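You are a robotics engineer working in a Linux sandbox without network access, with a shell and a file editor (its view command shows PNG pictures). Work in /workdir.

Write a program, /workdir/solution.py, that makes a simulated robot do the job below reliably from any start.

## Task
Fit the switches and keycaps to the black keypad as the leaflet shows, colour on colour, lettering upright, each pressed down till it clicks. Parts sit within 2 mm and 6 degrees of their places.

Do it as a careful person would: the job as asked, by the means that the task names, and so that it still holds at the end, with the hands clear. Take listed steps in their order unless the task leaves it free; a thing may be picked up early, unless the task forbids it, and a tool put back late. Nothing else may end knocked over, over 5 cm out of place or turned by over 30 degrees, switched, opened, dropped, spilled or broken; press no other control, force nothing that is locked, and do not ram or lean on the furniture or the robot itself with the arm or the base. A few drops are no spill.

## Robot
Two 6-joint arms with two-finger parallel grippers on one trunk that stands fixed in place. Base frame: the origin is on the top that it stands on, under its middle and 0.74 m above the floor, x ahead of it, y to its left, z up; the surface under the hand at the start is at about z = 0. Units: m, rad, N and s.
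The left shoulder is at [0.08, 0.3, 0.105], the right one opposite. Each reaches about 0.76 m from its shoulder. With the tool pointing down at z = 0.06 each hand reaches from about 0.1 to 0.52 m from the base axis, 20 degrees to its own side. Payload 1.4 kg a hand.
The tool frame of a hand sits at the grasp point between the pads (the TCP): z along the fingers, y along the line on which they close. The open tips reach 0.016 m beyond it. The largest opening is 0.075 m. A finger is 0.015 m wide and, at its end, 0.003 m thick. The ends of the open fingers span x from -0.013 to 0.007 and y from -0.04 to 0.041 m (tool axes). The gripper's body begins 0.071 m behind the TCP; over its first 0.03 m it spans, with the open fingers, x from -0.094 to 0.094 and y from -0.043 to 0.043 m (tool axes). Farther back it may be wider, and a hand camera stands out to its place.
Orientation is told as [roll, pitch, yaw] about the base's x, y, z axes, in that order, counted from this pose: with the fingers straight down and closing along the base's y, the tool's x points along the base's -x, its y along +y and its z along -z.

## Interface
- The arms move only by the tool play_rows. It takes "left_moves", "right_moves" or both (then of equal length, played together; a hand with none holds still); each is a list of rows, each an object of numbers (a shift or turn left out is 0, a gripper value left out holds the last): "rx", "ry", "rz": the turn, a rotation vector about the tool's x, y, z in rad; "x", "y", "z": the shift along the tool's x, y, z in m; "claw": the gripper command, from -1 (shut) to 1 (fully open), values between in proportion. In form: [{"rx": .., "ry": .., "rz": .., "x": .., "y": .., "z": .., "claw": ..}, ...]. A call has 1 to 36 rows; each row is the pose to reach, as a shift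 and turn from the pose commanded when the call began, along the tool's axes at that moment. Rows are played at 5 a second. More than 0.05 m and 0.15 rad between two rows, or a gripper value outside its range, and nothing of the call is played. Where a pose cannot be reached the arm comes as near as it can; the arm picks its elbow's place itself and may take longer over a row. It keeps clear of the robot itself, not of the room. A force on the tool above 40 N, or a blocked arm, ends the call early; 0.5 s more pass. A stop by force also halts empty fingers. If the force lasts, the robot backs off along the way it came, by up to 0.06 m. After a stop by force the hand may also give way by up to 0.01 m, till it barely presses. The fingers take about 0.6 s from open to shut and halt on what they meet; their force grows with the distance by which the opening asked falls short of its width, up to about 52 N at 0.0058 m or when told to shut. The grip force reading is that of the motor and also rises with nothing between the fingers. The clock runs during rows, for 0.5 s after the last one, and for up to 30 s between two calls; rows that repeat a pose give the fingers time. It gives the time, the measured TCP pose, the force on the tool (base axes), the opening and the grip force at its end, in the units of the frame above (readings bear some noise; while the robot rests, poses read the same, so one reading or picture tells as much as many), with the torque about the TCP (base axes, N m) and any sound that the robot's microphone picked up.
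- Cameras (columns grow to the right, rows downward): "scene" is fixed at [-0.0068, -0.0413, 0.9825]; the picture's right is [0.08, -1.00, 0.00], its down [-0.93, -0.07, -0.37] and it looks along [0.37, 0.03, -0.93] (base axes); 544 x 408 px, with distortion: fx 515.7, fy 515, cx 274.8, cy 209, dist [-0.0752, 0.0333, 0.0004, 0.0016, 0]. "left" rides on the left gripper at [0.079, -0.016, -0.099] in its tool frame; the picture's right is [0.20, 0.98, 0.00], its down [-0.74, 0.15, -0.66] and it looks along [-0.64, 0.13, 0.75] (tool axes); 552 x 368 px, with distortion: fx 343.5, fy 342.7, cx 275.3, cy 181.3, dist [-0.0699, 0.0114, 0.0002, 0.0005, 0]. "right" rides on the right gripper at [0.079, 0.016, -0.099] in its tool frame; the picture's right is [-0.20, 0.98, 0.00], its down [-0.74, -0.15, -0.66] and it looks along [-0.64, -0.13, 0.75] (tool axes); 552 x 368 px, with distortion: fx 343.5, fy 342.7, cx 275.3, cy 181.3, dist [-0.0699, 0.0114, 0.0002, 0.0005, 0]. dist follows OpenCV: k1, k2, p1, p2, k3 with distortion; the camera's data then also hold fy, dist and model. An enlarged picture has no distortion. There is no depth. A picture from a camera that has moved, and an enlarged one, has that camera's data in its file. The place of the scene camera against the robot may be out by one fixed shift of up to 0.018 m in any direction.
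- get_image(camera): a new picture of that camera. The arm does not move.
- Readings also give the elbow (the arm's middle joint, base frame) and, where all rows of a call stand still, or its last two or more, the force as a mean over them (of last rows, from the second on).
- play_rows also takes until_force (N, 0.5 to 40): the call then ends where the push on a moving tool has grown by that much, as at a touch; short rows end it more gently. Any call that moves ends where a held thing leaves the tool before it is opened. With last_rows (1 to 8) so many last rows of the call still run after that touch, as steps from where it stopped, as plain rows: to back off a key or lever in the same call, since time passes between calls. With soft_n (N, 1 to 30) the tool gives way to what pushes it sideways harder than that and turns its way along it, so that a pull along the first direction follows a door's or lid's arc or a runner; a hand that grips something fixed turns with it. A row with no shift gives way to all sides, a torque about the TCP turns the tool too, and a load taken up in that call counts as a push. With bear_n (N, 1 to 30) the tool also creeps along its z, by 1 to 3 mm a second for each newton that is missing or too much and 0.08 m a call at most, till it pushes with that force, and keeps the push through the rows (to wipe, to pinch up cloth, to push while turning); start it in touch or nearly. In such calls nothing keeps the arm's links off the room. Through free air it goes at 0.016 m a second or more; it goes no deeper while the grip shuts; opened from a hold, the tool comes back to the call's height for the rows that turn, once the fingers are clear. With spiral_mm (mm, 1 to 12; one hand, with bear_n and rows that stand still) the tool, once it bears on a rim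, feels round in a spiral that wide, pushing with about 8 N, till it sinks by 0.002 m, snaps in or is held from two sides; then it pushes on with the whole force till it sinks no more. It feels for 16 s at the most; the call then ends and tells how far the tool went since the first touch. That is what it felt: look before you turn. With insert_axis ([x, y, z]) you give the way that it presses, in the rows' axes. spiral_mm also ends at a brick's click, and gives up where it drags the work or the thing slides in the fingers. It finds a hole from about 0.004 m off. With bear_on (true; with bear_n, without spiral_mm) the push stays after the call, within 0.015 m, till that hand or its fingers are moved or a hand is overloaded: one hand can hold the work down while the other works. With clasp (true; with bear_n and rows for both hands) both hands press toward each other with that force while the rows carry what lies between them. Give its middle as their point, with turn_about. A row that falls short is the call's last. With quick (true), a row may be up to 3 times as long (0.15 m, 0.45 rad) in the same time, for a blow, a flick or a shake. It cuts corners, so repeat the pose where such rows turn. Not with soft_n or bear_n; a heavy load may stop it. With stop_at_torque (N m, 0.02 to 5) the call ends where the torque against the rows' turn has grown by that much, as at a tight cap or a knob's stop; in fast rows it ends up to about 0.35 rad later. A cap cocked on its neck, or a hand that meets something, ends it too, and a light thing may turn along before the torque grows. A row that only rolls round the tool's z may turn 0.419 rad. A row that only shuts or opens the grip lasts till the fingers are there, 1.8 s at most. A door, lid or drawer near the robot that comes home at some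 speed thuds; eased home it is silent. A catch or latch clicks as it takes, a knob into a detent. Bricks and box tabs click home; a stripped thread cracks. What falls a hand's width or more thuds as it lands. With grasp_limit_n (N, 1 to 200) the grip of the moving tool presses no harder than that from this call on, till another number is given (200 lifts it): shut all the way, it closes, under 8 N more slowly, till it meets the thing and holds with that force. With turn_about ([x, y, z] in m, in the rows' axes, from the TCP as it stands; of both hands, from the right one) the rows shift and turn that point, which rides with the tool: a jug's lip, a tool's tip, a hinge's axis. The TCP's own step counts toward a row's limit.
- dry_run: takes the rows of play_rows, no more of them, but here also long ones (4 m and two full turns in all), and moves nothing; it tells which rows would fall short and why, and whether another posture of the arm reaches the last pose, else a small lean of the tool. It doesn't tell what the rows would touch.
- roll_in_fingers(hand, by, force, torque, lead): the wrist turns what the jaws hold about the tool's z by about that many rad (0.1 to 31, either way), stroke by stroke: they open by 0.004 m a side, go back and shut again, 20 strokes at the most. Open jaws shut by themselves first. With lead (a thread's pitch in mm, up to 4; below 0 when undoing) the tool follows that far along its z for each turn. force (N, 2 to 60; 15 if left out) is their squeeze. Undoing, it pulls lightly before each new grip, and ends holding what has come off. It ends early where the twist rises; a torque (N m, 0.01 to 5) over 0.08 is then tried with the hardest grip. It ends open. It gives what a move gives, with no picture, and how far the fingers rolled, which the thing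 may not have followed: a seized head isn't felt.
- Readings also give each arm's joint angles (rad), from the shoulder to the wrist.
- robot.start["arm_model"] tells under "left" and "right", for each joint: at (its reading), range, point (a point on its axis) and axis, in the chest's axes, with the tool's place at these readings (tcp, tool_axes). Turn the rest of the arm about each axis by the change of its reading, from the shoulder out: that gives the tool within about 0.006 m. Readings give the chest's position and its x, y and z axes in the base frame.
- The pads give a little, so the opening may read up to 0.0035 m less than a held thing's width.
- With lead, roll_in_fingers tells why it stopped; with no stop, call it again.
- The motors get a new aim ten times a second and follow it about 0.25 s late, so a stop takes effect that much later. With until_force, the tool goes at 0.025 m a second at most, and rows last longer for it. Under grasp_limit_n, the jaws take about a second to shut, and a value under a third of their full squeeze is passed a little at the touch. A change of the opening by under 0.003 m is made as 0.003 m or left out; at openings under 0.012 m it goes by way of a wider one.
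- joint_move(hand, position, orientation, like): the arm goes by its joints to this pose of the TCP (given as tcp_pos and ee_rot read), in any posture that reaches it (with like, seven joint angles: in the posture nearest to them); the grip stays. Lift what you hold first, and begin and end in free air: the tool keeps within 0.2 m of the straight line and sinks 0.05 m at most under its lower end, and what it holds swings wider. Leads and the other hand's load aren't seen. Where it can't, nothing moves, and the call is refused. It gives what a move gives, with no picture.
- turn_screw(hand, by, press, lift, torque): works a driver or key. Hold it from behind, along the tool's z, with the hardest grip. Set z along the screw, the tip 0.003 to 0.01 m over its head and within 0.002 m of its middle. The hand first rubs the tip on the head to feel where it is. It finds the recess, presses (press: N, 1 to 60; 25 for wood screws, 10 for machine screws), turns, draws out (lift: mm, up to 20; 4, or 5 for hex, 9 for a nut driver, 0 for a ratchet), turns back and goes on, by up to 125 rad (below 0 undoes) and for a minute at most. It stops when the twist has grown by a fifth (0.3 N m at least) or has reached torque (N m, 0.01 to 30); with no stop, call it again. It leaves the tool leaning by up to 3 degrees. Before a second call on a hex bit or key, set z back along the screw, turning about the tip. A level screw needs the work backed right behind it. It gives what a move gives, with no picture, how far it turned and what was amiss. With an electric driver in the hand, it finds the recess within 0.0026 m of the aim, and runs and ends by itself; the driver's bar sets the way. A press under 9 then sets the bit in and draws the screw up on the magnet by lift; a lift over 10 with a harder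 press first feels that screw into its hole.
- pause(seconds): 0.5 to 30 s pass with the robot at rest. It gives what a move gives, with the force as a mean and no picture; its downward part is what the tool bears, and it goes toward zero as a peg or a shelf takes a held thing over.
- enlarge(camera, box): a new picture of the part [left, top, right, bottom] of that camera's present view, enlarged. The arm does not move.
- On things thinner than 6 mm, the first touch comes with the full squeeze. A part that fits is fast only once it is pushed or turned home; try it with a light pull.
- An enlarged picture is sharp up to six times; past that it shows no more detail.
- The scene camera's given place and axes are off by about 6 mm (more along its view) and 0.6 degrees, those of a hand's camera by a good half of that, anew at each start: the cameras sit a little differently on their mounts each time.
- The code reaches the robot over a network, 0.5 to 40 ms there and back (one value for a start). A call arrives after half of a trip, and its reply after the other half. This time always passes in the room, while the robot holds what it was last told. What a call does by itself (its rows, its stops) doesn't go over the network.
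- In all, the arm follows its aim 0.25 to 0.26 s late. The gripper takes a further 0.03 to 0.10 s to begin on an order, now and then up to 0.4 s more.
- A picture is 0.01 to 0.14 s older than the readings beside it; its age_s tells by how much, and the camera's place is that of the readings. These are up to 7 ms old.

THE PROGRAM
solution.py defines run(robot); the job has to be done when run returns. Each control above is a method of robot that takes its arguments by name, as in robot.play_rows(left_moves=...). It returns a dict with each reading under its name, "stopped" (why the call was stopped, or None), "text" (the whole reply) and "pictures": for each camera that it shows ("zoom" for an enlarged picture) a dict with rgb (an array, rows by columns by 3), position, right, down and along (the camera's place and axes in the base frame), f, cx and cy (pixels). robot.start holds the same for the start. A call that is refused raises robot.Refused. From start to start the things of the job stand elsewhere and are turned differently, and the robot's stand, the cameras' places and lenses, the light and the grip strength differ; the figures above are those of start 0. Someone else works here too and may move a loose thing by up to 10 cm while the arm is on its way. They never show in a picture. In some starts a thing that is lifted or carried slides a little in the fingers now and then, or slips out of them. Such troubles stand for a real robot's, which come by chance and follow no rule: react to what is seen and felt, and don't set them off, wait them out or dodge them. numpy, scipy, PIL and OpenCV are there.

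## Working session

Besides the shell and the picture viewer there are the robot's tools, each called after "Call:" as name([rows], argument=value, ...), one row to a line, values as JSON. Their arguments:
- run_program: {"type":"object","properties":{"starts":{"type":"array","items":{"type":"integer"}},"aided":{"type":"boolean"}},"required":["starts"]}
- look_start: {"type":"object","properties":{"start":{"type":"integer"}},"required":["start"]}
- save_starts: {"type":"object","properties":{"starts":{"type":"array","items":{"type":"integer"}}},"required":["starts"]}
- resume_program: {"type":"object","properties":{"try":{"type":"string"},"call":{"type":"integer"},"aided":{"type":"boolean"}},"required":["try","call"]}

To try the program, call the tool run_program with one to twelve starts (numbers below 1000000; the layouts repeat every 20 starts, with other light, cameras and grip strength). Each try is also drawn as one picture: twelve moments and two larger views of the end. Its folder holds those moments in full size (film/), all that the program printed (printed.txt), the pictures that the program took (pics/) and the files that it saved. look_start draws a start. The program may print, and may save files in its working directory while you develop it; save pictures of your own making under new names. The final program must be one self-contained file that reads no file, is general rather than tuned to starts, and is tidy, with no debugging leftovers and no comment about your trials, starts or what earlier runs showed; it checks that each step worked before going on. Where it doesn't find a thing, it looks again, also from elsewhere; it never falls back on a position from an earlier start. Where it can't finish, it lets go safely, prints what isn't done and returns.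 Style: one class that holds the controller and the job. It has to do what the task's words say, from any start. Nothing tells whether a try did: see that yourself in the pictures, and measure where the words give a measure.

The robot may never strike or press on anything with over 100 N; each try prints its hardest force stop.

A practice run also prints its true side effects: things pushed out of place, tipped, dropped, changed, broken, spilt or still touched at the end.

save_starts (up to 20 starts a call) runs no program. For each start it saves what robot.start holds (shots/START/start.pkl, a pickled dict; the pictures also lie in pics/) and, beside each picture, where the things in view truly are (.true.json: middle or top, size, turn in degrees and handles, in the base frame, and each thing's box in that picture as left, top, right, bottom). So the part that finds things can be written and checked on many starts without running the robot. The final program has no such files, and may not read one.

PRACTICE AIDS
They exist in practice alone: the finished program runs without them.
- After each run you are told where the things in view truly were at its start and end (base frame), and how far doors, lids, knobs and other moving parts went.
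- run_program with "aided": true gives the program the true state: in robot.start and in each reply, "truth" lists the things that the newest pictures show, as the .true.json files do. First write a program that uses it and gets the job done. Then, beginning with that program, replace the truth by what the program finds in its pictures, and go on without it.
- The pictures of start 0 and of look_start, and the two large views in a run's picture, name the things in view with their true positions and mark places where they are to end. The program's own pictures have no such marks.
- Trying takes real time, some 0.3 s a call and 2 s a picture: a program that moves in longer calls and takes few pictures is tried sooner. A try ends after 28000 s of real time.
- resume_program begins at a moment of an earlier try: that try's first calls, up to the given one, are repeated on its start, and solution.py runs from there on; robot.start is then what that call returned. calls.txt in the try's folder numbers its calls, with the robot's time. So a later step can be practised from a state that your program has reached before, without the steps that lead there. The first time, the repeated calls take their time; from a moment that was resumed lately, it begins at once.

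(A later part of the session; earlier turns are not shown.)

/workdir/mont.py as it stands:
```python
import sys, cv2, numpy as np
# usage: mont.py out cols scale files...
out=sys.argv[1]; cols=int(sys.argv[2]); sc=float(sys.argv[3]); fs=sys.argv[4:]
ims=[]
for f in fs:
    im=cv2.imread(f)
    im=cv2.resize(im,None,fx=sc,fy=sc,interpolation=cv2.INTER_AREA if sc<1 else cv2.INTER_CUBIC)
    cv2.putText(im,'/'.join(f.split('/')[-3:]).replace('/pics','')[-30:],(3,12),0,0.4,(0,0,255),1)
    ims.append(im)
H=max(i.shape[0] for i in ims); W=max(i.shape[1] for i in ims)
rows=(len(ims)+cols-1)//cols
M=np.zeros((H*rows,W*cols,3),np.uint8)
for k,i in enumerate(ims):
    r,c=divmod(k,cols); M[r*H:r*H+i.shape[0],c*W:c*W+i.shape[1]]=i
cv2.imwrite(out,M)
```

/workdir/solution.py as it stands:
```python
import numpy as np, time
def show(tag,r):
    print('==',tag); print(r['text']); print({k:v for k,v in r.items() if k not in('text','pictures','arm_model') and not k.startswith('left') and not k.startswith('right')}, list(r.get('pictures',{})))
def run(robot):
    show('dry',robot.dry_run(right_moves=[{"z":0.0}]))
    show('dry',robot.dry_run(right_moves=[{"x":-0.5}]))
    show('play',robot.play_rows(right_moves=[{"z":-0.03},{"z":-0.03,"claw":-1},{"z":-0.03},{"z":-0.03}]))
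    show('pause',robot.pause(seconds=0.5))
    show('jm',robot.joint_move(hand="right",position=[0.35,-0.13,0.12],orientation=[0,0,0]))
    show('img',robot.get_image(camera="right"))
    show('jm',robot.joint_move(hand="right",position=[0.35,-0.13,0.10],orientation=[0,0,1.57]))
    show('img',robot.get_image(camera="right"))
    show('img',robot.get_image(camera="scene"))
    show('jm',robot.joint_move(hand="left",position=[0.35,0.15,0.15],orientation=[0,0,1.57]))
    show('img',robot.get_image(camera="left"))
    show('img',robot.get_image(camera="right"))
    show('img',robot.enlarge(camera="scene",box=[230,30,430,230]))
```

View /workdir/v/a.png

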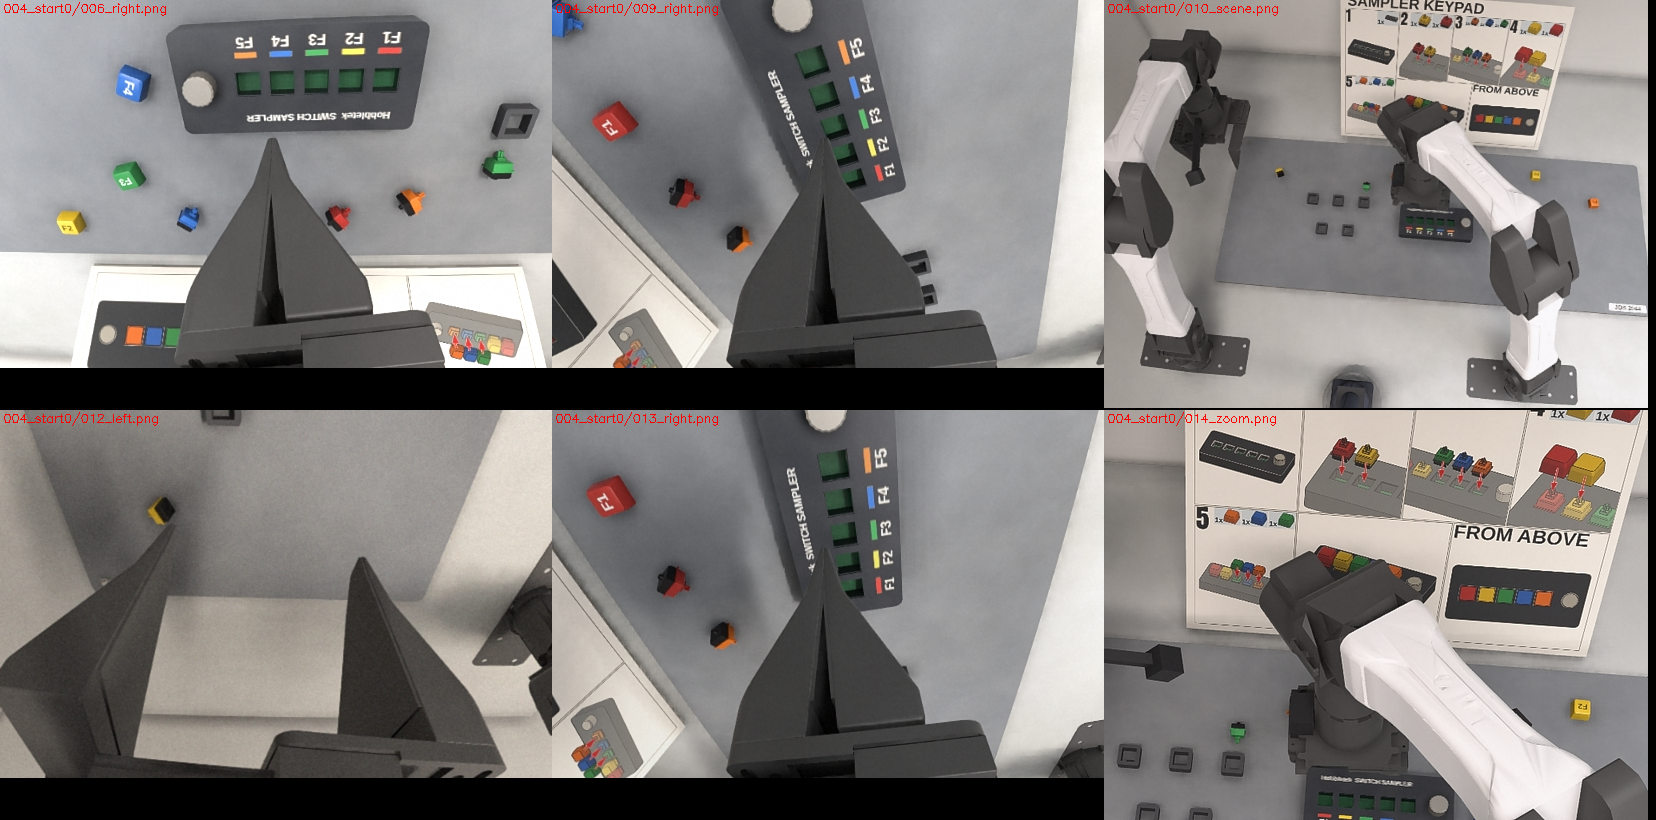

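View /workdir/runs/004_start0/film.png

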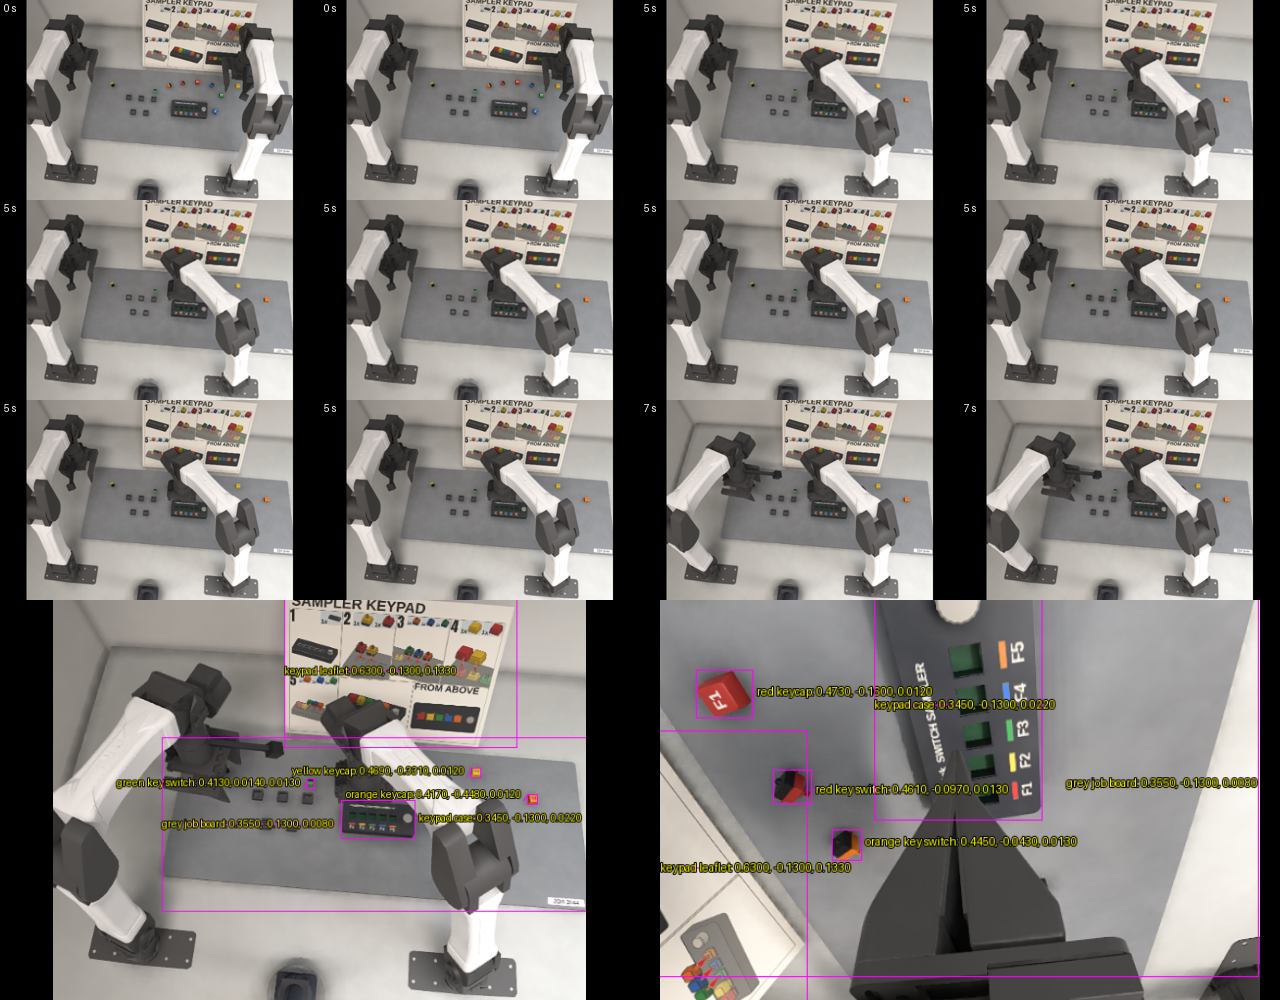

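```bash
cd /workdir; cat > lib0.py <<'EOF'
import numpy as np, pickle, time, cv2
from scipy.spatial.transform import Rotation as Rot
R0=np.diag([-1.,1.,-1.])
J=[0,1,3,4,5,6]
def pose(p,R=np.eye(3)):
    T=np.eye(4); T[:3,:3]=R; T[:3,3]=p; return T
def rv(v): return Rot.from_rotvec(v).as_matrix()
def logR(R): return Rot.from_matrix(R).as_rotvec()
def rpy(r): return Rot.from_euler('xyz',r).as_matrix()@R0
def torpy(R): return Rot.from_matrix(R@R0.T).as_euler('xyz')
inv=np.linalg.inv
class Kin:
    def __init__(s,start,hand):
        m=start['arm_model'][hand]; c=np.array(start['chest position'])
        s.q0=np.array(m['at'])[J]; s.lim=np.array(m['range'])[J]
        s.pt=np.array(m['point'])[J]+c; s.ax=np.array(m['axis'])[J]; s.ax/=np.linalg.norm(s.ax,axis=1)[:,None]
        s.T0=pose(np.array(m['tcp'])+c,Rot.from_matrix(np.array(m['tool_axes']).T).as_matrix())
    def fk(s,q,jac=False):
        T=np.eye(4); A=[];P=[]
        for i in range(6):
            A.append(T[:3,:3]@s.ax[i]); P.append(T[:3,:3]@s.pt[i]+T[:3,3])
            R=cv2.Rodrigues(s.ax[i]*(q[i]-s.q0[i]))[0]; T=T@pose(s.pt[i]-R@s.pt[i],R)
        T=T@s.T0
        if not jac: return T
        A=np.array(A);P=np.array(P)
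        return T,np.vstack([np.cross(A,T[:3,3]-P).T,A.T])
    def ik(s,T,q,n=40):
        q=np.array(q,float)
        for _ in range(n):
            F,Jm=s.fk(q,True)
            e=np.r_[T[:3,3]-F[:3,3],0.2*logR(T[:3,:3]@F[:3,:3].T)]
            if np.linalg.norm(e)<1e-6: break
            Jm[3:]*=0.2
            d=np.linalg.solve(Jm.T@Jm+1e-5*np.eye(6),Jm.T@e); d*=min(1,0.4/abs(d).max())
            q=np.clip(q+d,s.lim[:,0]+.02,s.lim[:,1]-.02)
        return q,np.linalg.norm(e)
class Bot:
    def __init__(s,robot):
        s.r=robot; s.log=[]; s.last=dict(robot.start)
        st=robot.start if 'arm_model' in robot.start else None
        s.kin={h:Kin(st,h) for h in('left','right')}
        s.cmd={}
    def call(s,name,**k):
        r=getattr(s.r,name)(**k)
        s.last.update({a:b for a,b in r.items() if a!='pictures'})
        e={a:b for a,b in r.items() if a!='pictures'}
        e['pictures']={c:{a:b for a,b in p.items() if a!='rgb'} for c,p in r.get('pictures',{}).items()}
        s.log.append(dict(name=name,args=k,reply=e,cmd={h:T.copy() for h,T in s.cmd.items()},last=dict(s.last)))
        if r.get('stopped'): print('STOP',len(s.log),r['stopped'])
        return r
    def save(s): pickle.dump(s.log,open('log.pkl','wb'))
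    def q(s,h): return np.array(s.last[h+'_joint angles'])[J]
    def T(s,h): return pose(s.last[h+'_tcp_pos'],rpy(s.last[h+'_ee_rot']))
    def jm(s,h,T):
        s.cmd[h]=T.copy()
        return s.call('joint_move',hand=h,position=[float(v) for v in T[:3,3]],orientation=[float(v) for v in torpy(T[:3,:3])])
    def rows(s,h,Ts,claw=None,**k):
        C=inv(s.cmd[h]); rows=[]
        for T in Ts:
            D=C@T; row=dict(zip(('x','y','z','rx','ry','rz'),map(float,np.r_[D[:3,3],logR(D[:3,:3])])))
            if claw is not None: row['claw']=claw
            rows.append(row)
        s.cmd[h]=Ts[-1].copy()
        return s.call('play_rows',**{h+'_moves':rows},**k)
    def go(s,h,T,step=0.03,hold=2,claw=None,**k):
        A=s.cmd[h]; w=logR(T[:3,:3]@A[:3,:3].T); d=T[:3,3]-A[:3,3]
        n=int(max(1,np.ceil(np.linalg.norm(d)/step),np.ceil(np.linalg.norm(w)/0.12)))
        Ts=[pose(A[:3,3]+d*i/n,rv(w*i/n)@A[:3,:3]) for i in range(1,n+1)]+[T]*hold
        for i in range(0,len(Ts),36): r=s.rows(h,Ts[i:i+36],claw,**k)
        return r
    def img(s,c): return s.call('get_image',camera=c)['pictures'][c]
    def zoom(s,c,box): return s.call('enlarge',camera=c,box=[int(v) for v in box])['pictures']['zoom']
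def project(p,X):
    X=np.atleast_2d(X)-p['position']; z=X@p['along']
    return np.c_[p['f']*(X@p['right'])/z+p['cx'],p['f']*(X@p['down'])/z+p['cy']]
EOF
cat > e1.py <<'EOF'
def run(robot):
    b=Bot(robot)
    try:
        h='right'; K=b.kin[h]
        b.jm(h,pose([0.35,-0.13,0.12],rpy([0,0,0])))
        b.go(h,b.cmd[h],hold=4)
        q0,_=K.ik(b.cmd[h],b.q(h))
        print('cmd',q0.round(4),'read',b.q(h))
        # all joints together, triangular staircase
        amp=np.array([1,1,1,1.5,1.5,2])*0.004
        seq=list(range(0,9))+list(range(7,-9,-1))+list(range(-7,1))
        for k in seq:
            q=q0+k*amp
            b.rows(h,[K.fk(q)]*2)
            qq,_=K.ik(b.T(h),b.q(h))
            print(k,((b.q(h)-q0)*1000).round(0),((b.q(h)-q)*1000).round(0),b.last[h+'_ft_force'],((b.T(h)-K.fk(b.q(h)))[:3,3]*1000).round(1))
        # gripper portraits
        sc=robot.start['pictures']['scene']
        for R,claw in ((rpy([0,-1.2,0]),1),(rpy([0,-1.2,0]),-0.6),(rpy([1.3,0,0]),-0.6)):
            b.jm(h,pose([0.38,-0.08,0.3],R)); b.go(h,b.cmd[h],hold=5,claw=claw)
            T=b.T(h)
            for off,w in ((-0.07,95),(-0.01,45)):
                u=project(sc,T[:3,3]+off*T[:3,2])[0]
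                b.zoom('scene',[u[0]-w,u[1]-w*.75,u[0]+w,u[1]+w*.75])
            b.zoom(h,[215,100,335,180])
    finally: b.save()
EOF
cat lib0.py e1.py > solution.py
```

```text
(no output)
```

Call:
run_program(starts=[0])

```text
start 0: the program ran to its end; ended at 42 s after 50 calls; force stops 0; side effects: none; picture: runs/005_start0/film.png
truly, at the start (base frame, m): red key switch middle [0.461, -0.097, 0.013], turned 127.0 degrees; red keycap middle [0.473, -0.16, 0.012], turned -84.0 degrees; yellow key switch middle [0.432, 0.195, 0.013], turned 24.0 degrees; yellow keycap middle [0.469, -0.331, 0.012], turned 88.0 degrees; green key switch middle [0.413, 0.014, 0.013], turned -179.0 degrees; green keycap middle [0.42, -0.261, 0.012], turned -77.0 degrees; blue key switch middle [0.461, -0.22, 0.013], turned 138.0 degrees; blue keycap middle [0.347, -0.236, 0.012], turned -26.0 degrees; orange key switch middle [0.445, -0.043, 0.013], turned 119.0 degrees; orange keycap middle [0.417, -0.448, 0.012], turned 95.0 degrees; keypad case middle [0.345, -0.13, 0.022], turned -90.0 degrees; grey job board middle [0.355, -0.13, 0.008], turned -90.0 degrees; keypad leaflet middle [0.63, -0.13, 0.133], turned -90.0 degrees
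truly, at the end (base frame, m): red key switch middle [0.461, -0.097, 0.013], turned 127.0 degrees; red keycap middle [0.473, -0.16, 0.012], turned -84.0 degrees; yellow key switch middle [0.432, 0.195, 0.013], turned 24.0 degrees; yellow keycap middle [0.469, -0.331, 0.012], turned 88.0 degrees; green key switch middle [0.413, 0.014, 0.013], turned -179.0 degrees; green keycap middle [0.42, -0.261, 0.012], turned -77.0 degrees; blue key switch middle [0.461, -0.22, 0.013], turned 138.0 degrees; blue keycap middle [0.347, -0.236, 0.012], turned -26.0 degrees; orange key switch middle [0.445, -0.043, 0.013], turned 119.0 degrees; keypad case middle [0.345, -0.13, 0.022], turned -90.0 degrees; grey job board middle [0.355, -0.13, 0.008], turned -90.0 degrees; keypad leaflet middle [0.63, -0.13, 0.133], turned -90.0 degrees
.  -4. -16. -11. -12.  -8.] [1.3, 0.0, 1.0] [-0.4 -0.3 -0.3]
7 [23. 22. 13. 32. 31. 44.] [ -5.  -6. -15. -10. -11. -12.] [-0.5, -1.0, 1.1] [-0.2 -0.1  0.4]
8 [25. 22. 18. 36. 36. 53.] [ -7. -10. -14. -12. -12. -11.] [0.8, -0.5, 1.7] [ 0.1 -0.4  0.3]
7 [25. 22. 18. 36. 36. 53.] [ -3.  -6. -10.  -6.  -6.  -3.] [1.0, 0.5, 0.9] [ 0.1 -0.4  0.3]
6 [23. 22. 18. 36. 36. 51.] [-1. -2. -6. -0.  0.  3.] [0.2, -0.6, 0.5] [0.  0.  0.3]
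5 [19. 20. 18. 34. 33. 49.] [-1. -0. -2.  4.  3.  9.] [0.8, 0.0, 1.2] [-0.3 -0.2 -0.4]
4 [18. 20. 18. 34. 33. 46.] [ 2.  4.  2. 10.  9. 14.] [-0.2, 0.2, -0.2] [-0.  -0.1 -0.1]
3 [18. 20. 18. 30. 29. 32.] [ 6.  8.  6. 12. 11.  8.] [-0.8, 0.3, -0.9] [-0.  -0.4  0.1]
2 [14. 20. 18. 25. 21. 25.] [ 6. 12. 10. 13.  9.  9.] [-1.8, -0.1, -1.0] [-0.3  0.1  0. ]
1 [ 9. 20. 17. 20. 14. 21.] [ 5. 16. 13. 14.  8. 13.] [-1.1, 0.5, -1.3] [-0.5  0.3  0.4]
0 [ 7. 18. 17.  8. 10. 11.] [ 7. 18. 17.  8. 10. 11.] [-0.1, 1.3, -1.7] [-0.   0.  -0.2]
-1 [ 4. 18. 10.  6.  7.  2.] [ 8. 22. 14. 12. 13. 10.] [-0.6, -1.0, -1.9] [-0.1  0.   0.1]
-2 [-2. 13.  8. -6. -2. -8.] [ 6. 21. 16.  6. 10.  8.] [0.5, 0.1, -0.7] [-0.2 -0.  -0.4]
-3 [ -7.  13.   1.  -8.  -5. -15.] [ 5. 25. 13. 10. 13.  9.] [-0.8, 0.6, -1.6] [-0.4 -0.2 -0. ]
-4 [ -8.  11.   1. -13.  -9. -22.] [ 8. 27. 17. 11. 15. 10.] [-0.4, 0.1, -1.4] [ 0.1 -0.1  0.1]
-5 [-15.   2.  -1. -17. -21. -31.] [ 5. 22. 19. 13.  9.  9.] [0.1, 0.2, -1.4] [-0.3 -0.4 -0.4]
-6 [-15.  -3.  -4. -24. -23. -36.] [ 9. 21. 20. 12. 13. 12.] [0.2, -0.2, -1.5] [-0.2 -0.2 -0.1]
-7 [-21.  -3. -15. -25. -33. -43.] [ 7. 25. 13. 17.  9. 13.] [-1.2, -0.1, -1.6] [ 0.2  0.1 -0.1]
-8 [-21. -10. -17. -39. -33. -49.] [11. 22. 15.  9. 15. 15.] [-0.1, 0.2, -0.7] [-0.4 -0.1  0.1]
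-7 [-22. -10. -17. -39. -33. -49.] [ 6. 18. 11.  3.  9.  7.] [-0.6, -0.4, -1.1] [-0.5 -0.2 -0. ]
-6 [-22. -10. -17. -39. -33. -49.] [ 2. 14.  7. -3.  3. -1.] [0.3, 0.0, -0.5] [-0.5 -0.1 -0.1]
-5 [-21. -10. -17. -38. -32. -47.] [-1. 10.  3. -8. -2. -7.] [1.8, 0.6, -0.2] [-0.3 -0.  -0.1]
-4 [-19. -10. -15. -36. -32. -47.] [ -3.   6.   1. -12.  -8. -15.] [0.5, -0.8, -0.4] [0.  0.1 0.1]
-3 [-17. -10. -15. -34. -28. -38.] [ -5.   2.  -3. -16. -10. -14.] [0.7, 0.4, 0.3] [0.2 0.3 0.1]
-2 [-15. -10. -15. -20. -23. -31.] [ -7.  -2.  -7.  -8. -11. -15.] [0.6, -0.9, 0.2] [-0.3 -0.1 -0.3]
-1 [-10. -10. -15. -17. -16. -22.] [ -6.  -6. -11. -11. -10. -14.] [0.9, 0.4, 1.1] [-0.1 -0.5 -0.3]
0 [ -8.  -8. -10. -11. -12. -12.] [ -8.  -8. -10. -11. -12. -12.] [1.3, 0.4, 1.9] [-0.1 -0.2  0.2]
```

```bash
cd /workdir; head -9 runs/005_start0/printed.txt; P=runs/005_start0/pics; python3 mont.py v/a.png 3 1 $P/*zoom.png
```

```text
cmd [0.4708 0.3993 1.3638 1.3784 1.5708 0.4707] read [0.475 0.417 1.354 1.386 1.56  0.459]
0 [  4.  18. -10.   8. -11. -12.] [  4.  18. -10.   8. -11. -12.] [2.2, 0.5, 1.2] [ 0.1 -0.2 -0.4]
1 [  4.  18. -10.   8.  -9.  -8.] [  0.  14. -14.   2. -15. -16.] [2.3, 2.3, 1.3] [-0.5 -0.2 -0.5]
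2 [ 9. 20. -8. 10.  3.  4.] [  1.  12. -16.  -2.  -9. -12.] [1.9, 0.2, 1.1] [ 0.2 -0.3  0.3]
3 [ 9. 20.  3. 10.  7. 12.] [ -3.   8.  -9.  -8. -11. -12.] [1.2, 0.8, 0.5] [-0.3  0.1  0.2]
4 [11. 20.  3. 18. 12. 19.] [ -5.   4. -13.  -6. -12. -13.] [0.1, 0.0, 0.5] [-0.3 -0.1 -0.1]
5 [12. 20.  6. 18. 16. 28.] [ -8.  -0. -14. -12. -14. -12.] [1.5, 0.5, 0.2] [-0.3 -0.2 -0. ]
6 [18. 20.  8. 25. 24. 40.] [ -6.  -4. -16. -11. -12.  -8.] [1.3, 0.0, 1.0] [-0.4 -0.3 -0.3]
7 [23. 22. 13. 32. 31. 44.] [ -5.  -6. -15. -10. -11. -12.] [-0.5, -1.0, 1.1] [-0.2 -0.1  0.4]
```

View /workdir/v/a.png

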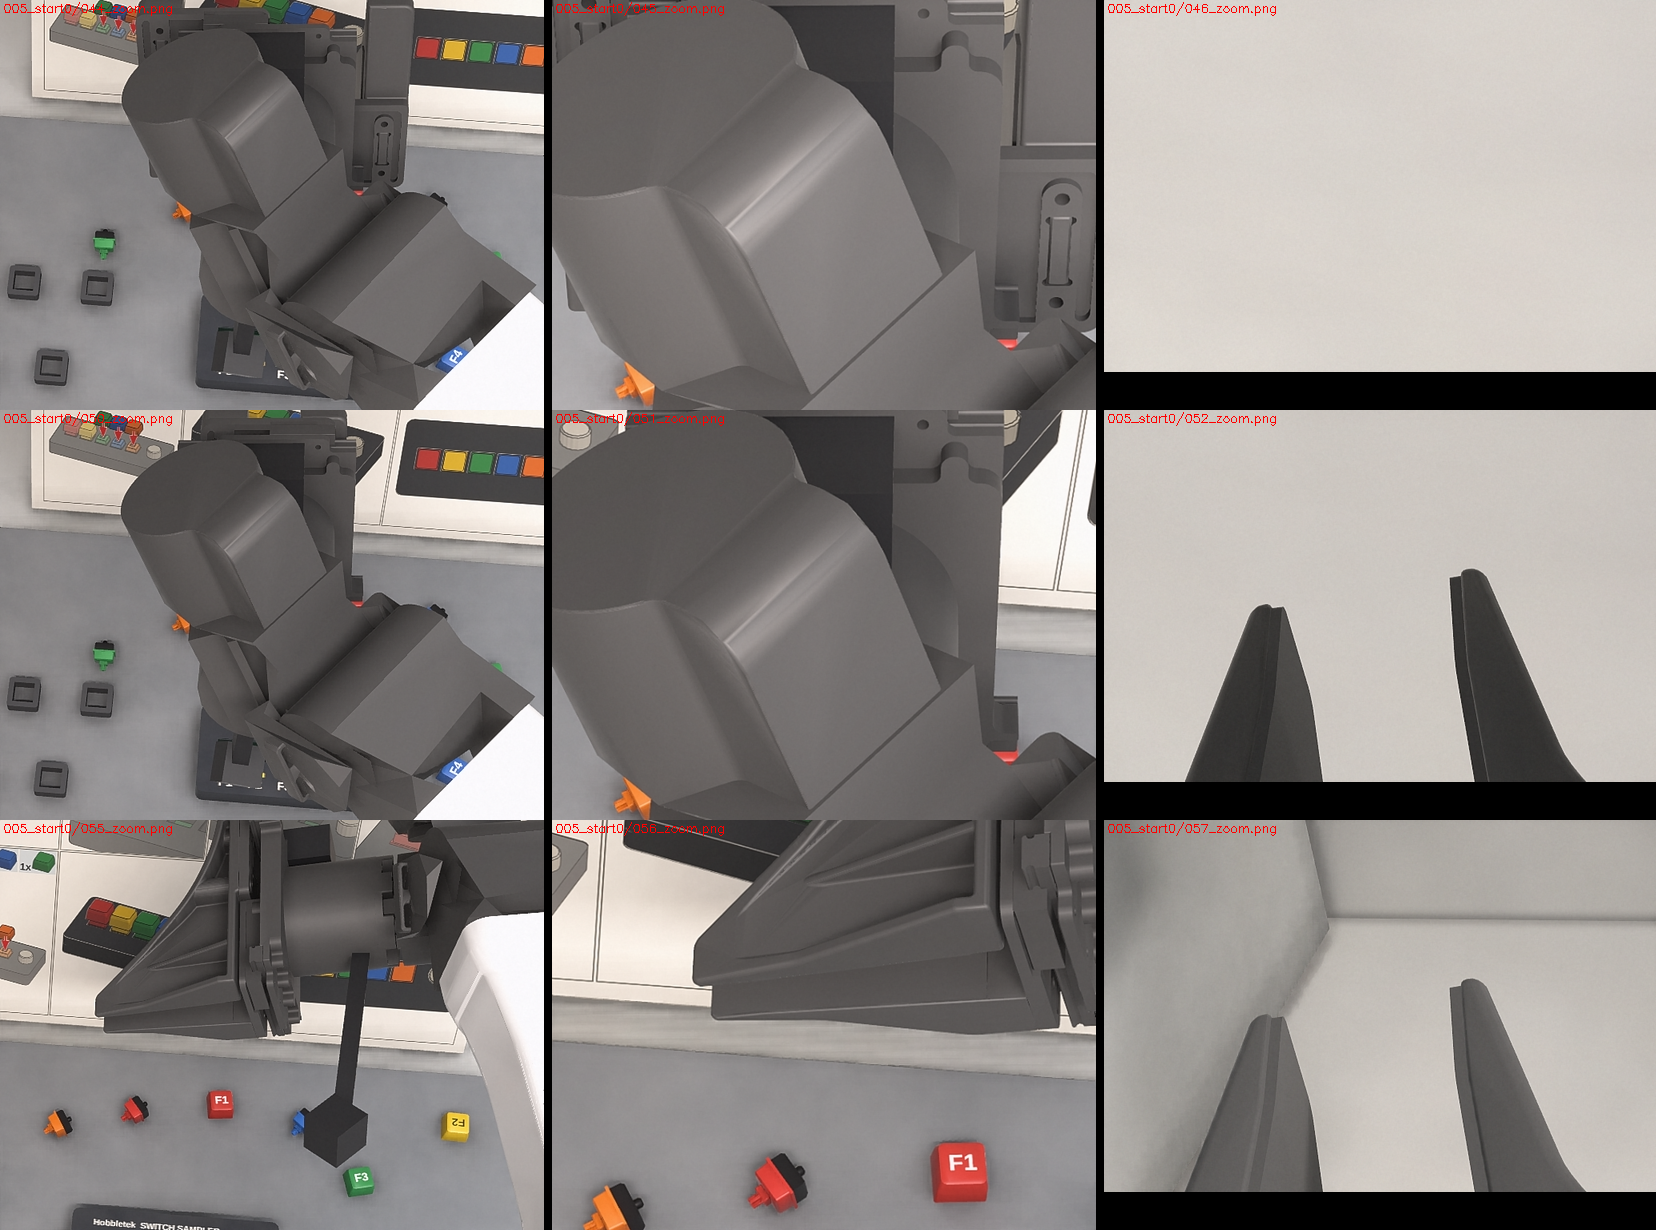

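```bash
cd /workdir; cat > hue.py <<'EOF'
import json,cv2,numpy as np
S={}
for s in range(20):
    for c in ('scene','left','right'):
        im=cv2.imread(f'shots/{s}/pics/000_{c}.png').astype(np.float32)
        f=im.reshape(-1,3); m=f.mean(1); sat=(f.max(1)-f.min(1))/(f.max(1)+1)
        ok=(m>60)&(m<235)&(sat<0.3)
        g=np.median(f[ok]/m[ok,None],0)
        w=im/g
        hsv=cv2.cvtColor(w/255,cv2.COLOR_BGR2HSV)
        if c!='scene': print(s,c,g.round(2),np.percentile(m,[10,50,90]).round(),end=' | ')
        for t in json.load(open(f'shots/{s}/pics/000_{c}.true.json'))['things']:
            if 'box' in t and ('switch' in t['name'] or 'keycap' in t['name']):
                l,u,r,b=[max(0,v) for v in t['box']]
                P=hsv[u:b,l:r].reshape(-1,3); P=P[(P[:,1]>0.45)&(P[:,2]>0.2)]
                if len(P)>12:
                    h=(P[:,0]+60)%360-60
                    S.setdefault(t['name'],[]).append((np.median(h),np.median(P[:,1]),np.median(P[:,2]),s))
    print()
for k,v in sorted(S.items()):
    v=np.array(v); print(k,len(v),np.percentile(v[:,0],[0,5,50,95,100]).round(0),np.percentile(v[:,1],[0,50,100]).round(2),np.percentile(v[:,2],[0,50,100]).round(2))
EOF
python3 hue.py
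cat > e2.py <<'EOF'
def blobs(p):
    hsv=cv2.cvtColor(p['rgb'].astype(np.float32)/255,cv2.COLOR_RGB2HSV)
    m=((hsv[...,1]>0.45)&(hsv[...,2]>0.25)).astype(np.uint8)
    n,L,st,c=cv2.connectedComponentsWithStats(m)
    return [(c[i],st[i,4],np.median((hsv[...,0][L==i]+60)%360-60)) for i in range(1,n) if st[i,4]>60]
def run(robot):
    b=Bot(robot)
    try:
        h='right'; K=b.kin[h]
        sc=robot.start['pictures']['scene']
        P=np.array([0.30,-0.02,0.25]); ray=P+[-0.03,-0.05,0]-sc['position']; ray/=np.linalg.norm(ray)
        z=np.array([0,1.,0]); z-=ray*(z@ray); z/=np.linalg.norm(z)
        for y,claw in ((-ray,-1),(np.cross(ray,z),-0.5)):
            R=np.c_[np.cross(y,z),y,z]
            try: b.jm(h,pose(P,R))
            except robot.Refused as e:
                print(e); R=np.c_[-np.cross(y,z),-y,z]; b.jm(h,pose(P,R))
            b.go(h,b.cmd[h],hold=5,claw=claw)
            T=b.T(h)
            for off,w in ((-0.06,95),(-0.01,45)):
                u=project(sc,T[:3,3]+off*T[:3,2])[0]
                b.zoom('scene',[u[0]-w,u[1]-w*.75,u[0]+w,u[1]+w*.75])
        b.jm(h,pose([0.4,-0.13,0.15],rpy([0,0,0])));b.go(h,b.cmd[h],claw=1,hold=4)
        for X,hue,views in (([0.445,-0.043,0.013],25,((0,0),(0.6,-0.5),(1.3,-0.4),(2.0,0.3),(-0.6,0.5),(-1.0,0),(0.3,0.6))),([0.42,-0.261,0.012],135,((0,0),(1.2,0.4),(-1.2,-0.5)))):
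            for yaw,tilt in views:
                R=rpy([0,tilt,yaw]); T=pose(np.array(X)+R@[0.02,0,0.0]*[1,1,0]+[0,0,0.05],R)
                q,e=K.ik(T,b.q(h))
                if e>1e-3: print('skip',yaw,tilt); continue
                b.go(h,T,hold=4)
                p=b.img(h); u=project(p,X)[0]
                B=[x for x in blobs(p) if abs(x[2]-hue)<12]
                if not B: continue
                c=min(B,key=lambda x:np.linalg.norm(x[0]-u))[0]; print(yaw,tilt,u,c)
                b.zoom(h,[c[0]-54,c[1]-36,c[0]+54,c[1]+36])
        b.go(h,pose([0.345,-0.13,0.1],rpy([0,0,0])))
        for yaw,tilt,d in ((0,0,[0.0,0,0.06]),(0,0.55,[0.03,0,0.07]),(1.57,0,[0,0.04,0.05])):
            b.go(h,pose(np.array([0.345,-0.13,0.03])+d,rpy([0,tilt,yaw])),hold=4)
            p=b.img(h); c=project(p,[0.345,-0.12,0.027])[0]
            b.zoom(h,[c[0]-170,max(0,c[1]-113),c[0]+170,max(0,c[1]-113)+226])
            b.zoom(h,[c[0]-60,max(0,c[1]-40),c[0]+60,max(0,c[1]-40)+80])
    finally: b.save()
EOF
cat lib0.py e2.py > solution.py
```

```text
0 left [0.95 1.   1.05] [ 58. 144. 167.] | 0 right [1.01 1.   1.  ] [ 59. 142. 207.] | 
1 left [0.93 1.   1.07] [ 60. 153. 201.] | 1 right [0.95 1.   1.05] [ 67. 148. 224.] | 
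2 left [0.97 1.02 1.01] [ 58. 153. 188.] | 2 right [0.96 1.01 1.03] [ 56. 138. 204.] | 
3 left [0.99 1.01 0.99] [ 50. 129. 158.] | 3 right [0.99 1.   1.  ] [ 45. 136. 209.] | 
4 left [1.03 1.02 0.96] [ 47. 121. 153.] | 4 right [1.07 1.01 0.92] [ 48. 139. 223.] | 
5 left [0.99 1.   1.02] [ 51. 134. 156.] | 5 right [1. 1. 1.] [ 51. 124. 188.] | 
6 left [0.95 1.02 1.03] [ 61. 150. 199.] | 6 right [0.95 1.02 1.03] [ 60. 134. 198.] | 
7 left [0.98 1.   1.02] [ 68. 148. 198.] | 7 right [1.03 1.01 0.96] [ 61. 134. 197.] | 
8 left [0.96 1.03 1.01] [ 50. 131. 153.] | 8 right [0.98 1.02 1.  ] [ 48. 117. 180.] | 
9 left [0.96 1.   1.03] [ 70. 170. 208.] | 9 right [1.03 1.   0.97] [ 61. 143. 207.] | 
10 left [0.95 1.02 1.04] [ 57. 146. 201.] | 10 right [0.93 1.01 1.06] [ 55. 145. 216.] | 
11 left [0.98 1.01 1.01] [ 57. 127. 175.] | 11 right [0.96 0.99 1.05] [ 60. 134. 215.] | 
12 left [0.99 1.03 0.99] [ 50. 133. 187.] | 12 right [0.96 1.01 1.04] [ 60. 138. 208.] | 
13 left [0.89 1.   1.11] [ 55. 131. 152.] | 13 right [1.   1.01 0.99] [ 48. 130. 192.] | 
14 left [1. 1. 1.] [ 47. 121. 158.] | 14 right [1.01 1.   1.  ] [ 48. 120. 168.] | 
15 left [0.99 1.   1.01] [ 51. 129. 171.] | 15 right [1.04 1.02 0.95] [ 48. 132. 212.] | 
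16 left [1.03 1.01 0.96] [ 56. 143. 177.] | 16 right [0.99 0.99 1.02] [ 56. 127. 195.] | 
17 left [1.03 1.02 0.95] [ 67. 164. 203.] | 17 right [1.01 1.01 0.98] [ 63. 149. 218.] | 
18 left [1.03 1.   0.97] [ 66. 153. 208.] | 18 right [0.98 1.   1.02] [ 66. 149. 235.] | 
19 left [0.96 1.02 1.01] [ 58. 141. 172.] | 19 right [0.96 1.01 1.03] [ 57. 133. 187.] | 
blue key switch 25 [217. 217. 218. 219. 220.] [0.51 0.59 0.66] [0.4  0.49 0.7 ]
blue keycap 32 [216. 217. 218. 219. 220.] [0.54 0.63 0.69] [0.4  0.53 0.76]
green key switch 12 [129. 130. 134. 135. 136.] [0.48 0.51 0.57] [0.28 0.45 0.58]
green keycap 25 [131. 131. 133. 137. 137.] [0.47 0.53 0.58] [0.26 0.4  0.56]
orange key switch 26 [20. 21. 23. 24. 25.] [0.56 0.66 0.79] [0.3  0.61 0.89]
orange keycap 32 [22. 22. 24. 25. 26.] [0.63 0.7  0.78] [0.57 0.76 0.9 ]
red key switch 26 [-0.  0.  2.  3.  3.] [0.47 0.61 0.71] [0.35 0.5  0.69]
red keycap 31 [1. 1. 2. 3. 3.] [0.53 0.63 0.7 ] [0.4  0.55 0.82]
yellow key switch 28 [45. 45. 46. 49. 50.] [0.53 0.63 0.76] [0.38 0.65 0.88]
yellow keycap 31 [45. 46. 46. 48. 50.] [0.63 0.68 0.78] [0.5  0.67 0.81]
```

Call:
run_program(starts=[0])

```text
start 0: the program crashed; ended at 7 s after 10 calls; force stops 0; side effects: none; picture: runs/006_start0/film.png
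truly, at the start (base frame, m): red key switch middle [0.461, -0.097, 0.013], turned 127.0 degrees; red keycap middle [0.473, -0.16, 0.012], turned -84.0 degrees; yellow key switch middle [0.432, 0.195, 0.013], turned 24.0 degrees; yellow keycap middle [0.469, -0.331, 0.012], turned 88.0 degrees; green key switch middle [0.413, 0.014, 0.013], turned -179.0 degrees; green keycap middle [0.42, -0.261, 0.012], turned -77.0 degrees; blue key switch middle [0.461, -0.22, 0.013], turned 138.0 degrees; blue keycap middle [0.347, -0.236, 0.012], turned -26.0 degrees; orange key switch middle [0.445, -0.043, 0.013], turned 119.0 degrees; orange keycap middle [0.417, -0.448, 0.012], turned 95.0 degrees; keypad case middle [0.345, -0.13, 0.022], turned -90.0 degrees; grey job board middle [0.355, -0.13, 0.008], turned -90.0 degrees; keypad leaflet middle [0.63, -0.13, 0.133], turned -90.0 degrees
truly, at the end (base frame, m): red keycap middle [0.473, -0.16, 0.012], turned -84.0 degrees; yellow key switch middle [0.432, 0.195, 0.013], turned 24.0 degrees; yellow keycap middle [0.469, -0.331, 0.012], turned 88.0 degrees; green key switch middle [0.413, 0.014, 0.013], turned -179.0 degrees; orange keycap middle [0.417, -0.448, 0.012], turned 95.0 degrees; keypad case middle [0.345, -0.13, 0.022], turned -90.0 degrees; grey job board middle [0.355, -0.13, 0.008], turned -90.0 degrees; keypad leaflet middle [0.63, -0.13, 0.133], turned -90.0 degrees
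it found no way there; nothing moved
Traceback (most recent call last):
  File "solution.py", line 98, in run
    b.jm(h,pose([0.4,-0.13,0.15],rpy([0,0,0])));b.go(h,b.cmd[h],claw=1,hold=4)
    ~~~~^^^^^^^^^^^^^^^^^^^^^^^^^^^^^^^^^^^^^^^
  File "solution.py", line 56, in jm
    return s.call('joint_move',hand=h,position=[float(v) for v in T[:3,3]],orientation=[float(v) for v in torpy(T[:3,:3])])
           ~~~~~~^^^^^^^^^^^^^^^^^^^^^^^^^^^^^^^^^^^^^^^^^^^^^^^^^^^^^^^^^^^^^^^^^^^^^^^^^^^^^^^^^^^^^^^^^^^^^^^^^^^^^^^^^^
  File "solution.py", line 44, in call
    r=getattr(s.r,name)(**k)
Refused: it found no way there; nothing moved
```

```bash
cd /workdir; P=runs/006_start0/pics; cat runs/006_start0/printed.txt | head -3; ls $P/*zoom.png
cat > grid.py <<'EOF'
import pickle,sys,glob,json
exec(open('lib0.py').read())
d='runs/006_start0'
L=pickle.load(open(d+'/log.pkl','rb'))
fs=sorted(glob.glob(d+'/pics/*zoom.png')); k=0; outs=[]
for e in L:
    if e['name']=='enlarge':
        p=e['reply']['pictures']['zoom']; im=cv2.imread(fs[k])
        T=pose(e['last']['right_tcp_pos'],rpy(e['last']['right_ee_rot']))
        # rectify onto tool plane
        ax=0 if k<2 else 1
        s=0.0003 if k%2==0 else 0.00012; W,H=800,700
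        z0=-0.19 if k%2==0 else -0.06
        a=(np.arange(H)-H/2)*s; z=z0+np.arange(W)*s
        Z,A=np.meshgrid(z,a); X=np.zeros((H*W,3)); X[:,2]=Z.ravel(); X[:,ax]=A.ravel()
        uv=project(p,X@T[:3,:3].T+T[:3,3]).astype(np.float32).reshape(H,W,2)
        o=cv2.remap(im,uv[...,0],uv[...,1],cv2.INTER_CUBIC); o=cv2.convertScaleAbs(o,alpha=1.4)
        st=0.02 if k%2==0 else 0.01
        for v in np.arange(-0.2,0.1,st):
            c=int((v-z0)/s); cv2.line(o,(c,0),(c,H),(0,200,255) if abs(v)>1e-6 else (0,0,255),1); cv2.putText(o,'%d'%round(v*1000),(c+2,12),0,.4,(255,0,0))
            r=int(v/s+H/2); cv2.line(o,(0,r),(W,r),(0,200,255) if abs(v)>1e-6 else (0,0,255),1); cv2.putText(o,'%d'%round(v*1000),(2,r-2),0,.4,(255,0,0))
        outs.append(o); k+=1
cv2.imwrite('v/a.png',np.vstack([np.hstack(outs[:2]),np.hstack(outs[2:4])]))
EOF
python3 grid.py
```

```text
it found no way there; nothing moved
Traceback (most recent call last):
runs/006_start0/pics/003_zoom.png
runs/006_start0/pics/004_zoom.png
runs/006_start0/pics/009_zoom.png
runs/006_start0/pics/010_zoom.png
```

View /workdir/v/a.png

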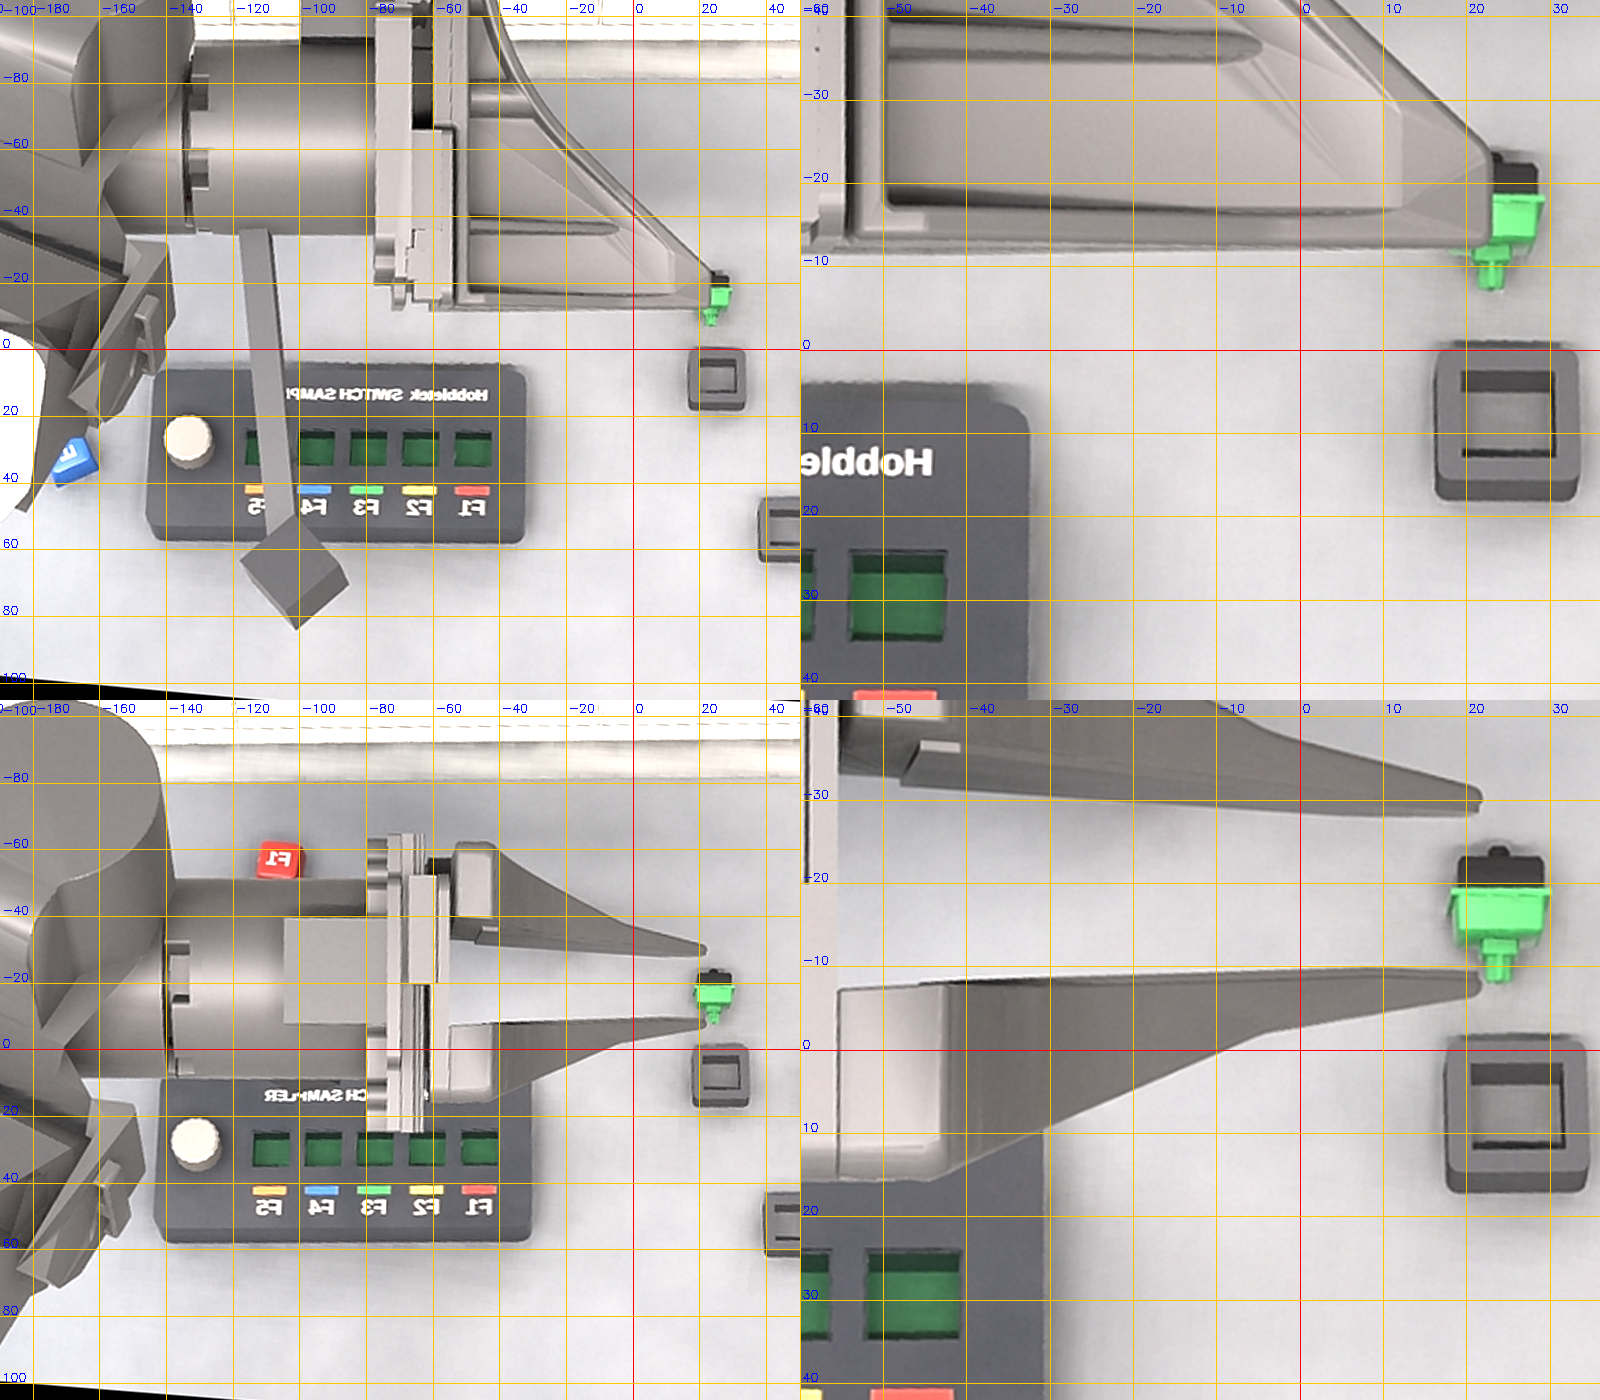

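```bash
cd /workdir; python3 - <<'EOF'
s=open('e2.py').read()
a=s.index("        P=np.array([0.30"); b=s.index("        b.jm(h,pose([0.4,-0.13")
s=s[:a]+s[b:]
open('e2.py','w').write(s)
EOF
cat lib0.py e2.py > solution.py
```

```text
(no output)
```

Call:
run_program(starts=[0], aided=true)

```text
start 0: the program crashed; ended at 0 s after 1 calls; force stops 0; side effects: none; picture: runs/007_start0/film.png
truly, at the start (base frame, m): red key switch middle [0.461, -0.097, 0.013], turned 127.0 degrees; red keycap middle [0.473, -0.16, 0.012], turned -84.0 degrees; yellow key switch middle [0.432, 0.195, 0.013], turned 24.0 degrees; yellow keycap middle [0.469, -0.331, 0.012], turned 88.0 degrees; green key switch middle [0.413, 0.014, 0.013], turned -179.0 degrees; green keycap middle [0.42, -0.261, 0.012], turned -77.0 degrees; blue key switch middle [0.461, -0.22, 0.013], turned 138.0 degrees; blue keycap middle [0.347, -0.236, 0.012], turned -26.0 degrees; orange key switch middle [0.445, -0.043, 0.013], turned 119.0 degrees; orange keycap middle [0.417, -0.448, 0.012], turned 95.0 degrees; keypad case middle [0.345, -0.13, 0.022], turned -90.0 degrees; grey job board middle [0.355, -0.13, 0.008], turned -90.0 degrees; keypad leaflet middle [0.63, -0.13, 0.133], turned -90.0 degrees
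truly, at the end (base frame, m): red key switch middle [0.461, -0.097, 0.013], turned 127.0 degrees; red keycap middle [0.473, -0.16, 0.012], turned -84.0 degrees; yellow key switch middle [0.432, 0.195, 0.013], turned 24.0 degrees; yellow keycap middle [0.469, -0.331, 0.012], turned 88.0 degrees; green key switch middle [0.413, 0.014, 0.013], turned -179.0 degrees; green keycap middle [0.42, -0.261, 0.012], turned -77.0 degrees; blue key switch middle [0.461, -0.22, 0.013], turned 138.0 degrees; blue keycap middle [0.347, -0.236, 0.012], turned -26.0 degrees; orange key switch middle [0.445, -0.043, 0.013], turned 119.0 degrees; orange keycap middle [0.417, -0.448, 0.012], turned 95.0 degrees; keypad case middle [0.345, -0.13, 0.022], turned -90.0 degrees; grey job board middle [0.355, -0.13, 0.008], turned -90.0 degrees; keypad leaflet middle [0.63, -0.13, 0.133], turned -90.0 degrees
Traceback (most recent call last):
  File "solution.py", line 86, in run
    b.jm(h,pose([0.4,-0.13,0.15],rpy([0,0,0])));b.go(h,b.cmd[h],claw=1,hold=4)
    ~~~~^^^^^^^^^^^^^^^^^^^^^^^^^^^^^^^^^^^^^^^
  File "solution.py", line 56, in jm
    return s.call('joint_move',hand=h,position=[float(v) for v in T[:3,3]],orientation=[float(v) for v in torpy(T[:3,:3])])
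           ~~~~~~^^^^^^^^^^^^^^^^^^^^^^^^^^^^^^^^^^^^^^^^^^^^^^^^^^^^^^^^^^^^^^^^^^^^^^^^^^^^^^^^^^^^^^^^^^^^^^^^^^^^^^^^^^
  File "solution.py", line 44, in call
    r=getattr(s.r,name)(**k)
Refused: it found no way there; nothing moved
```

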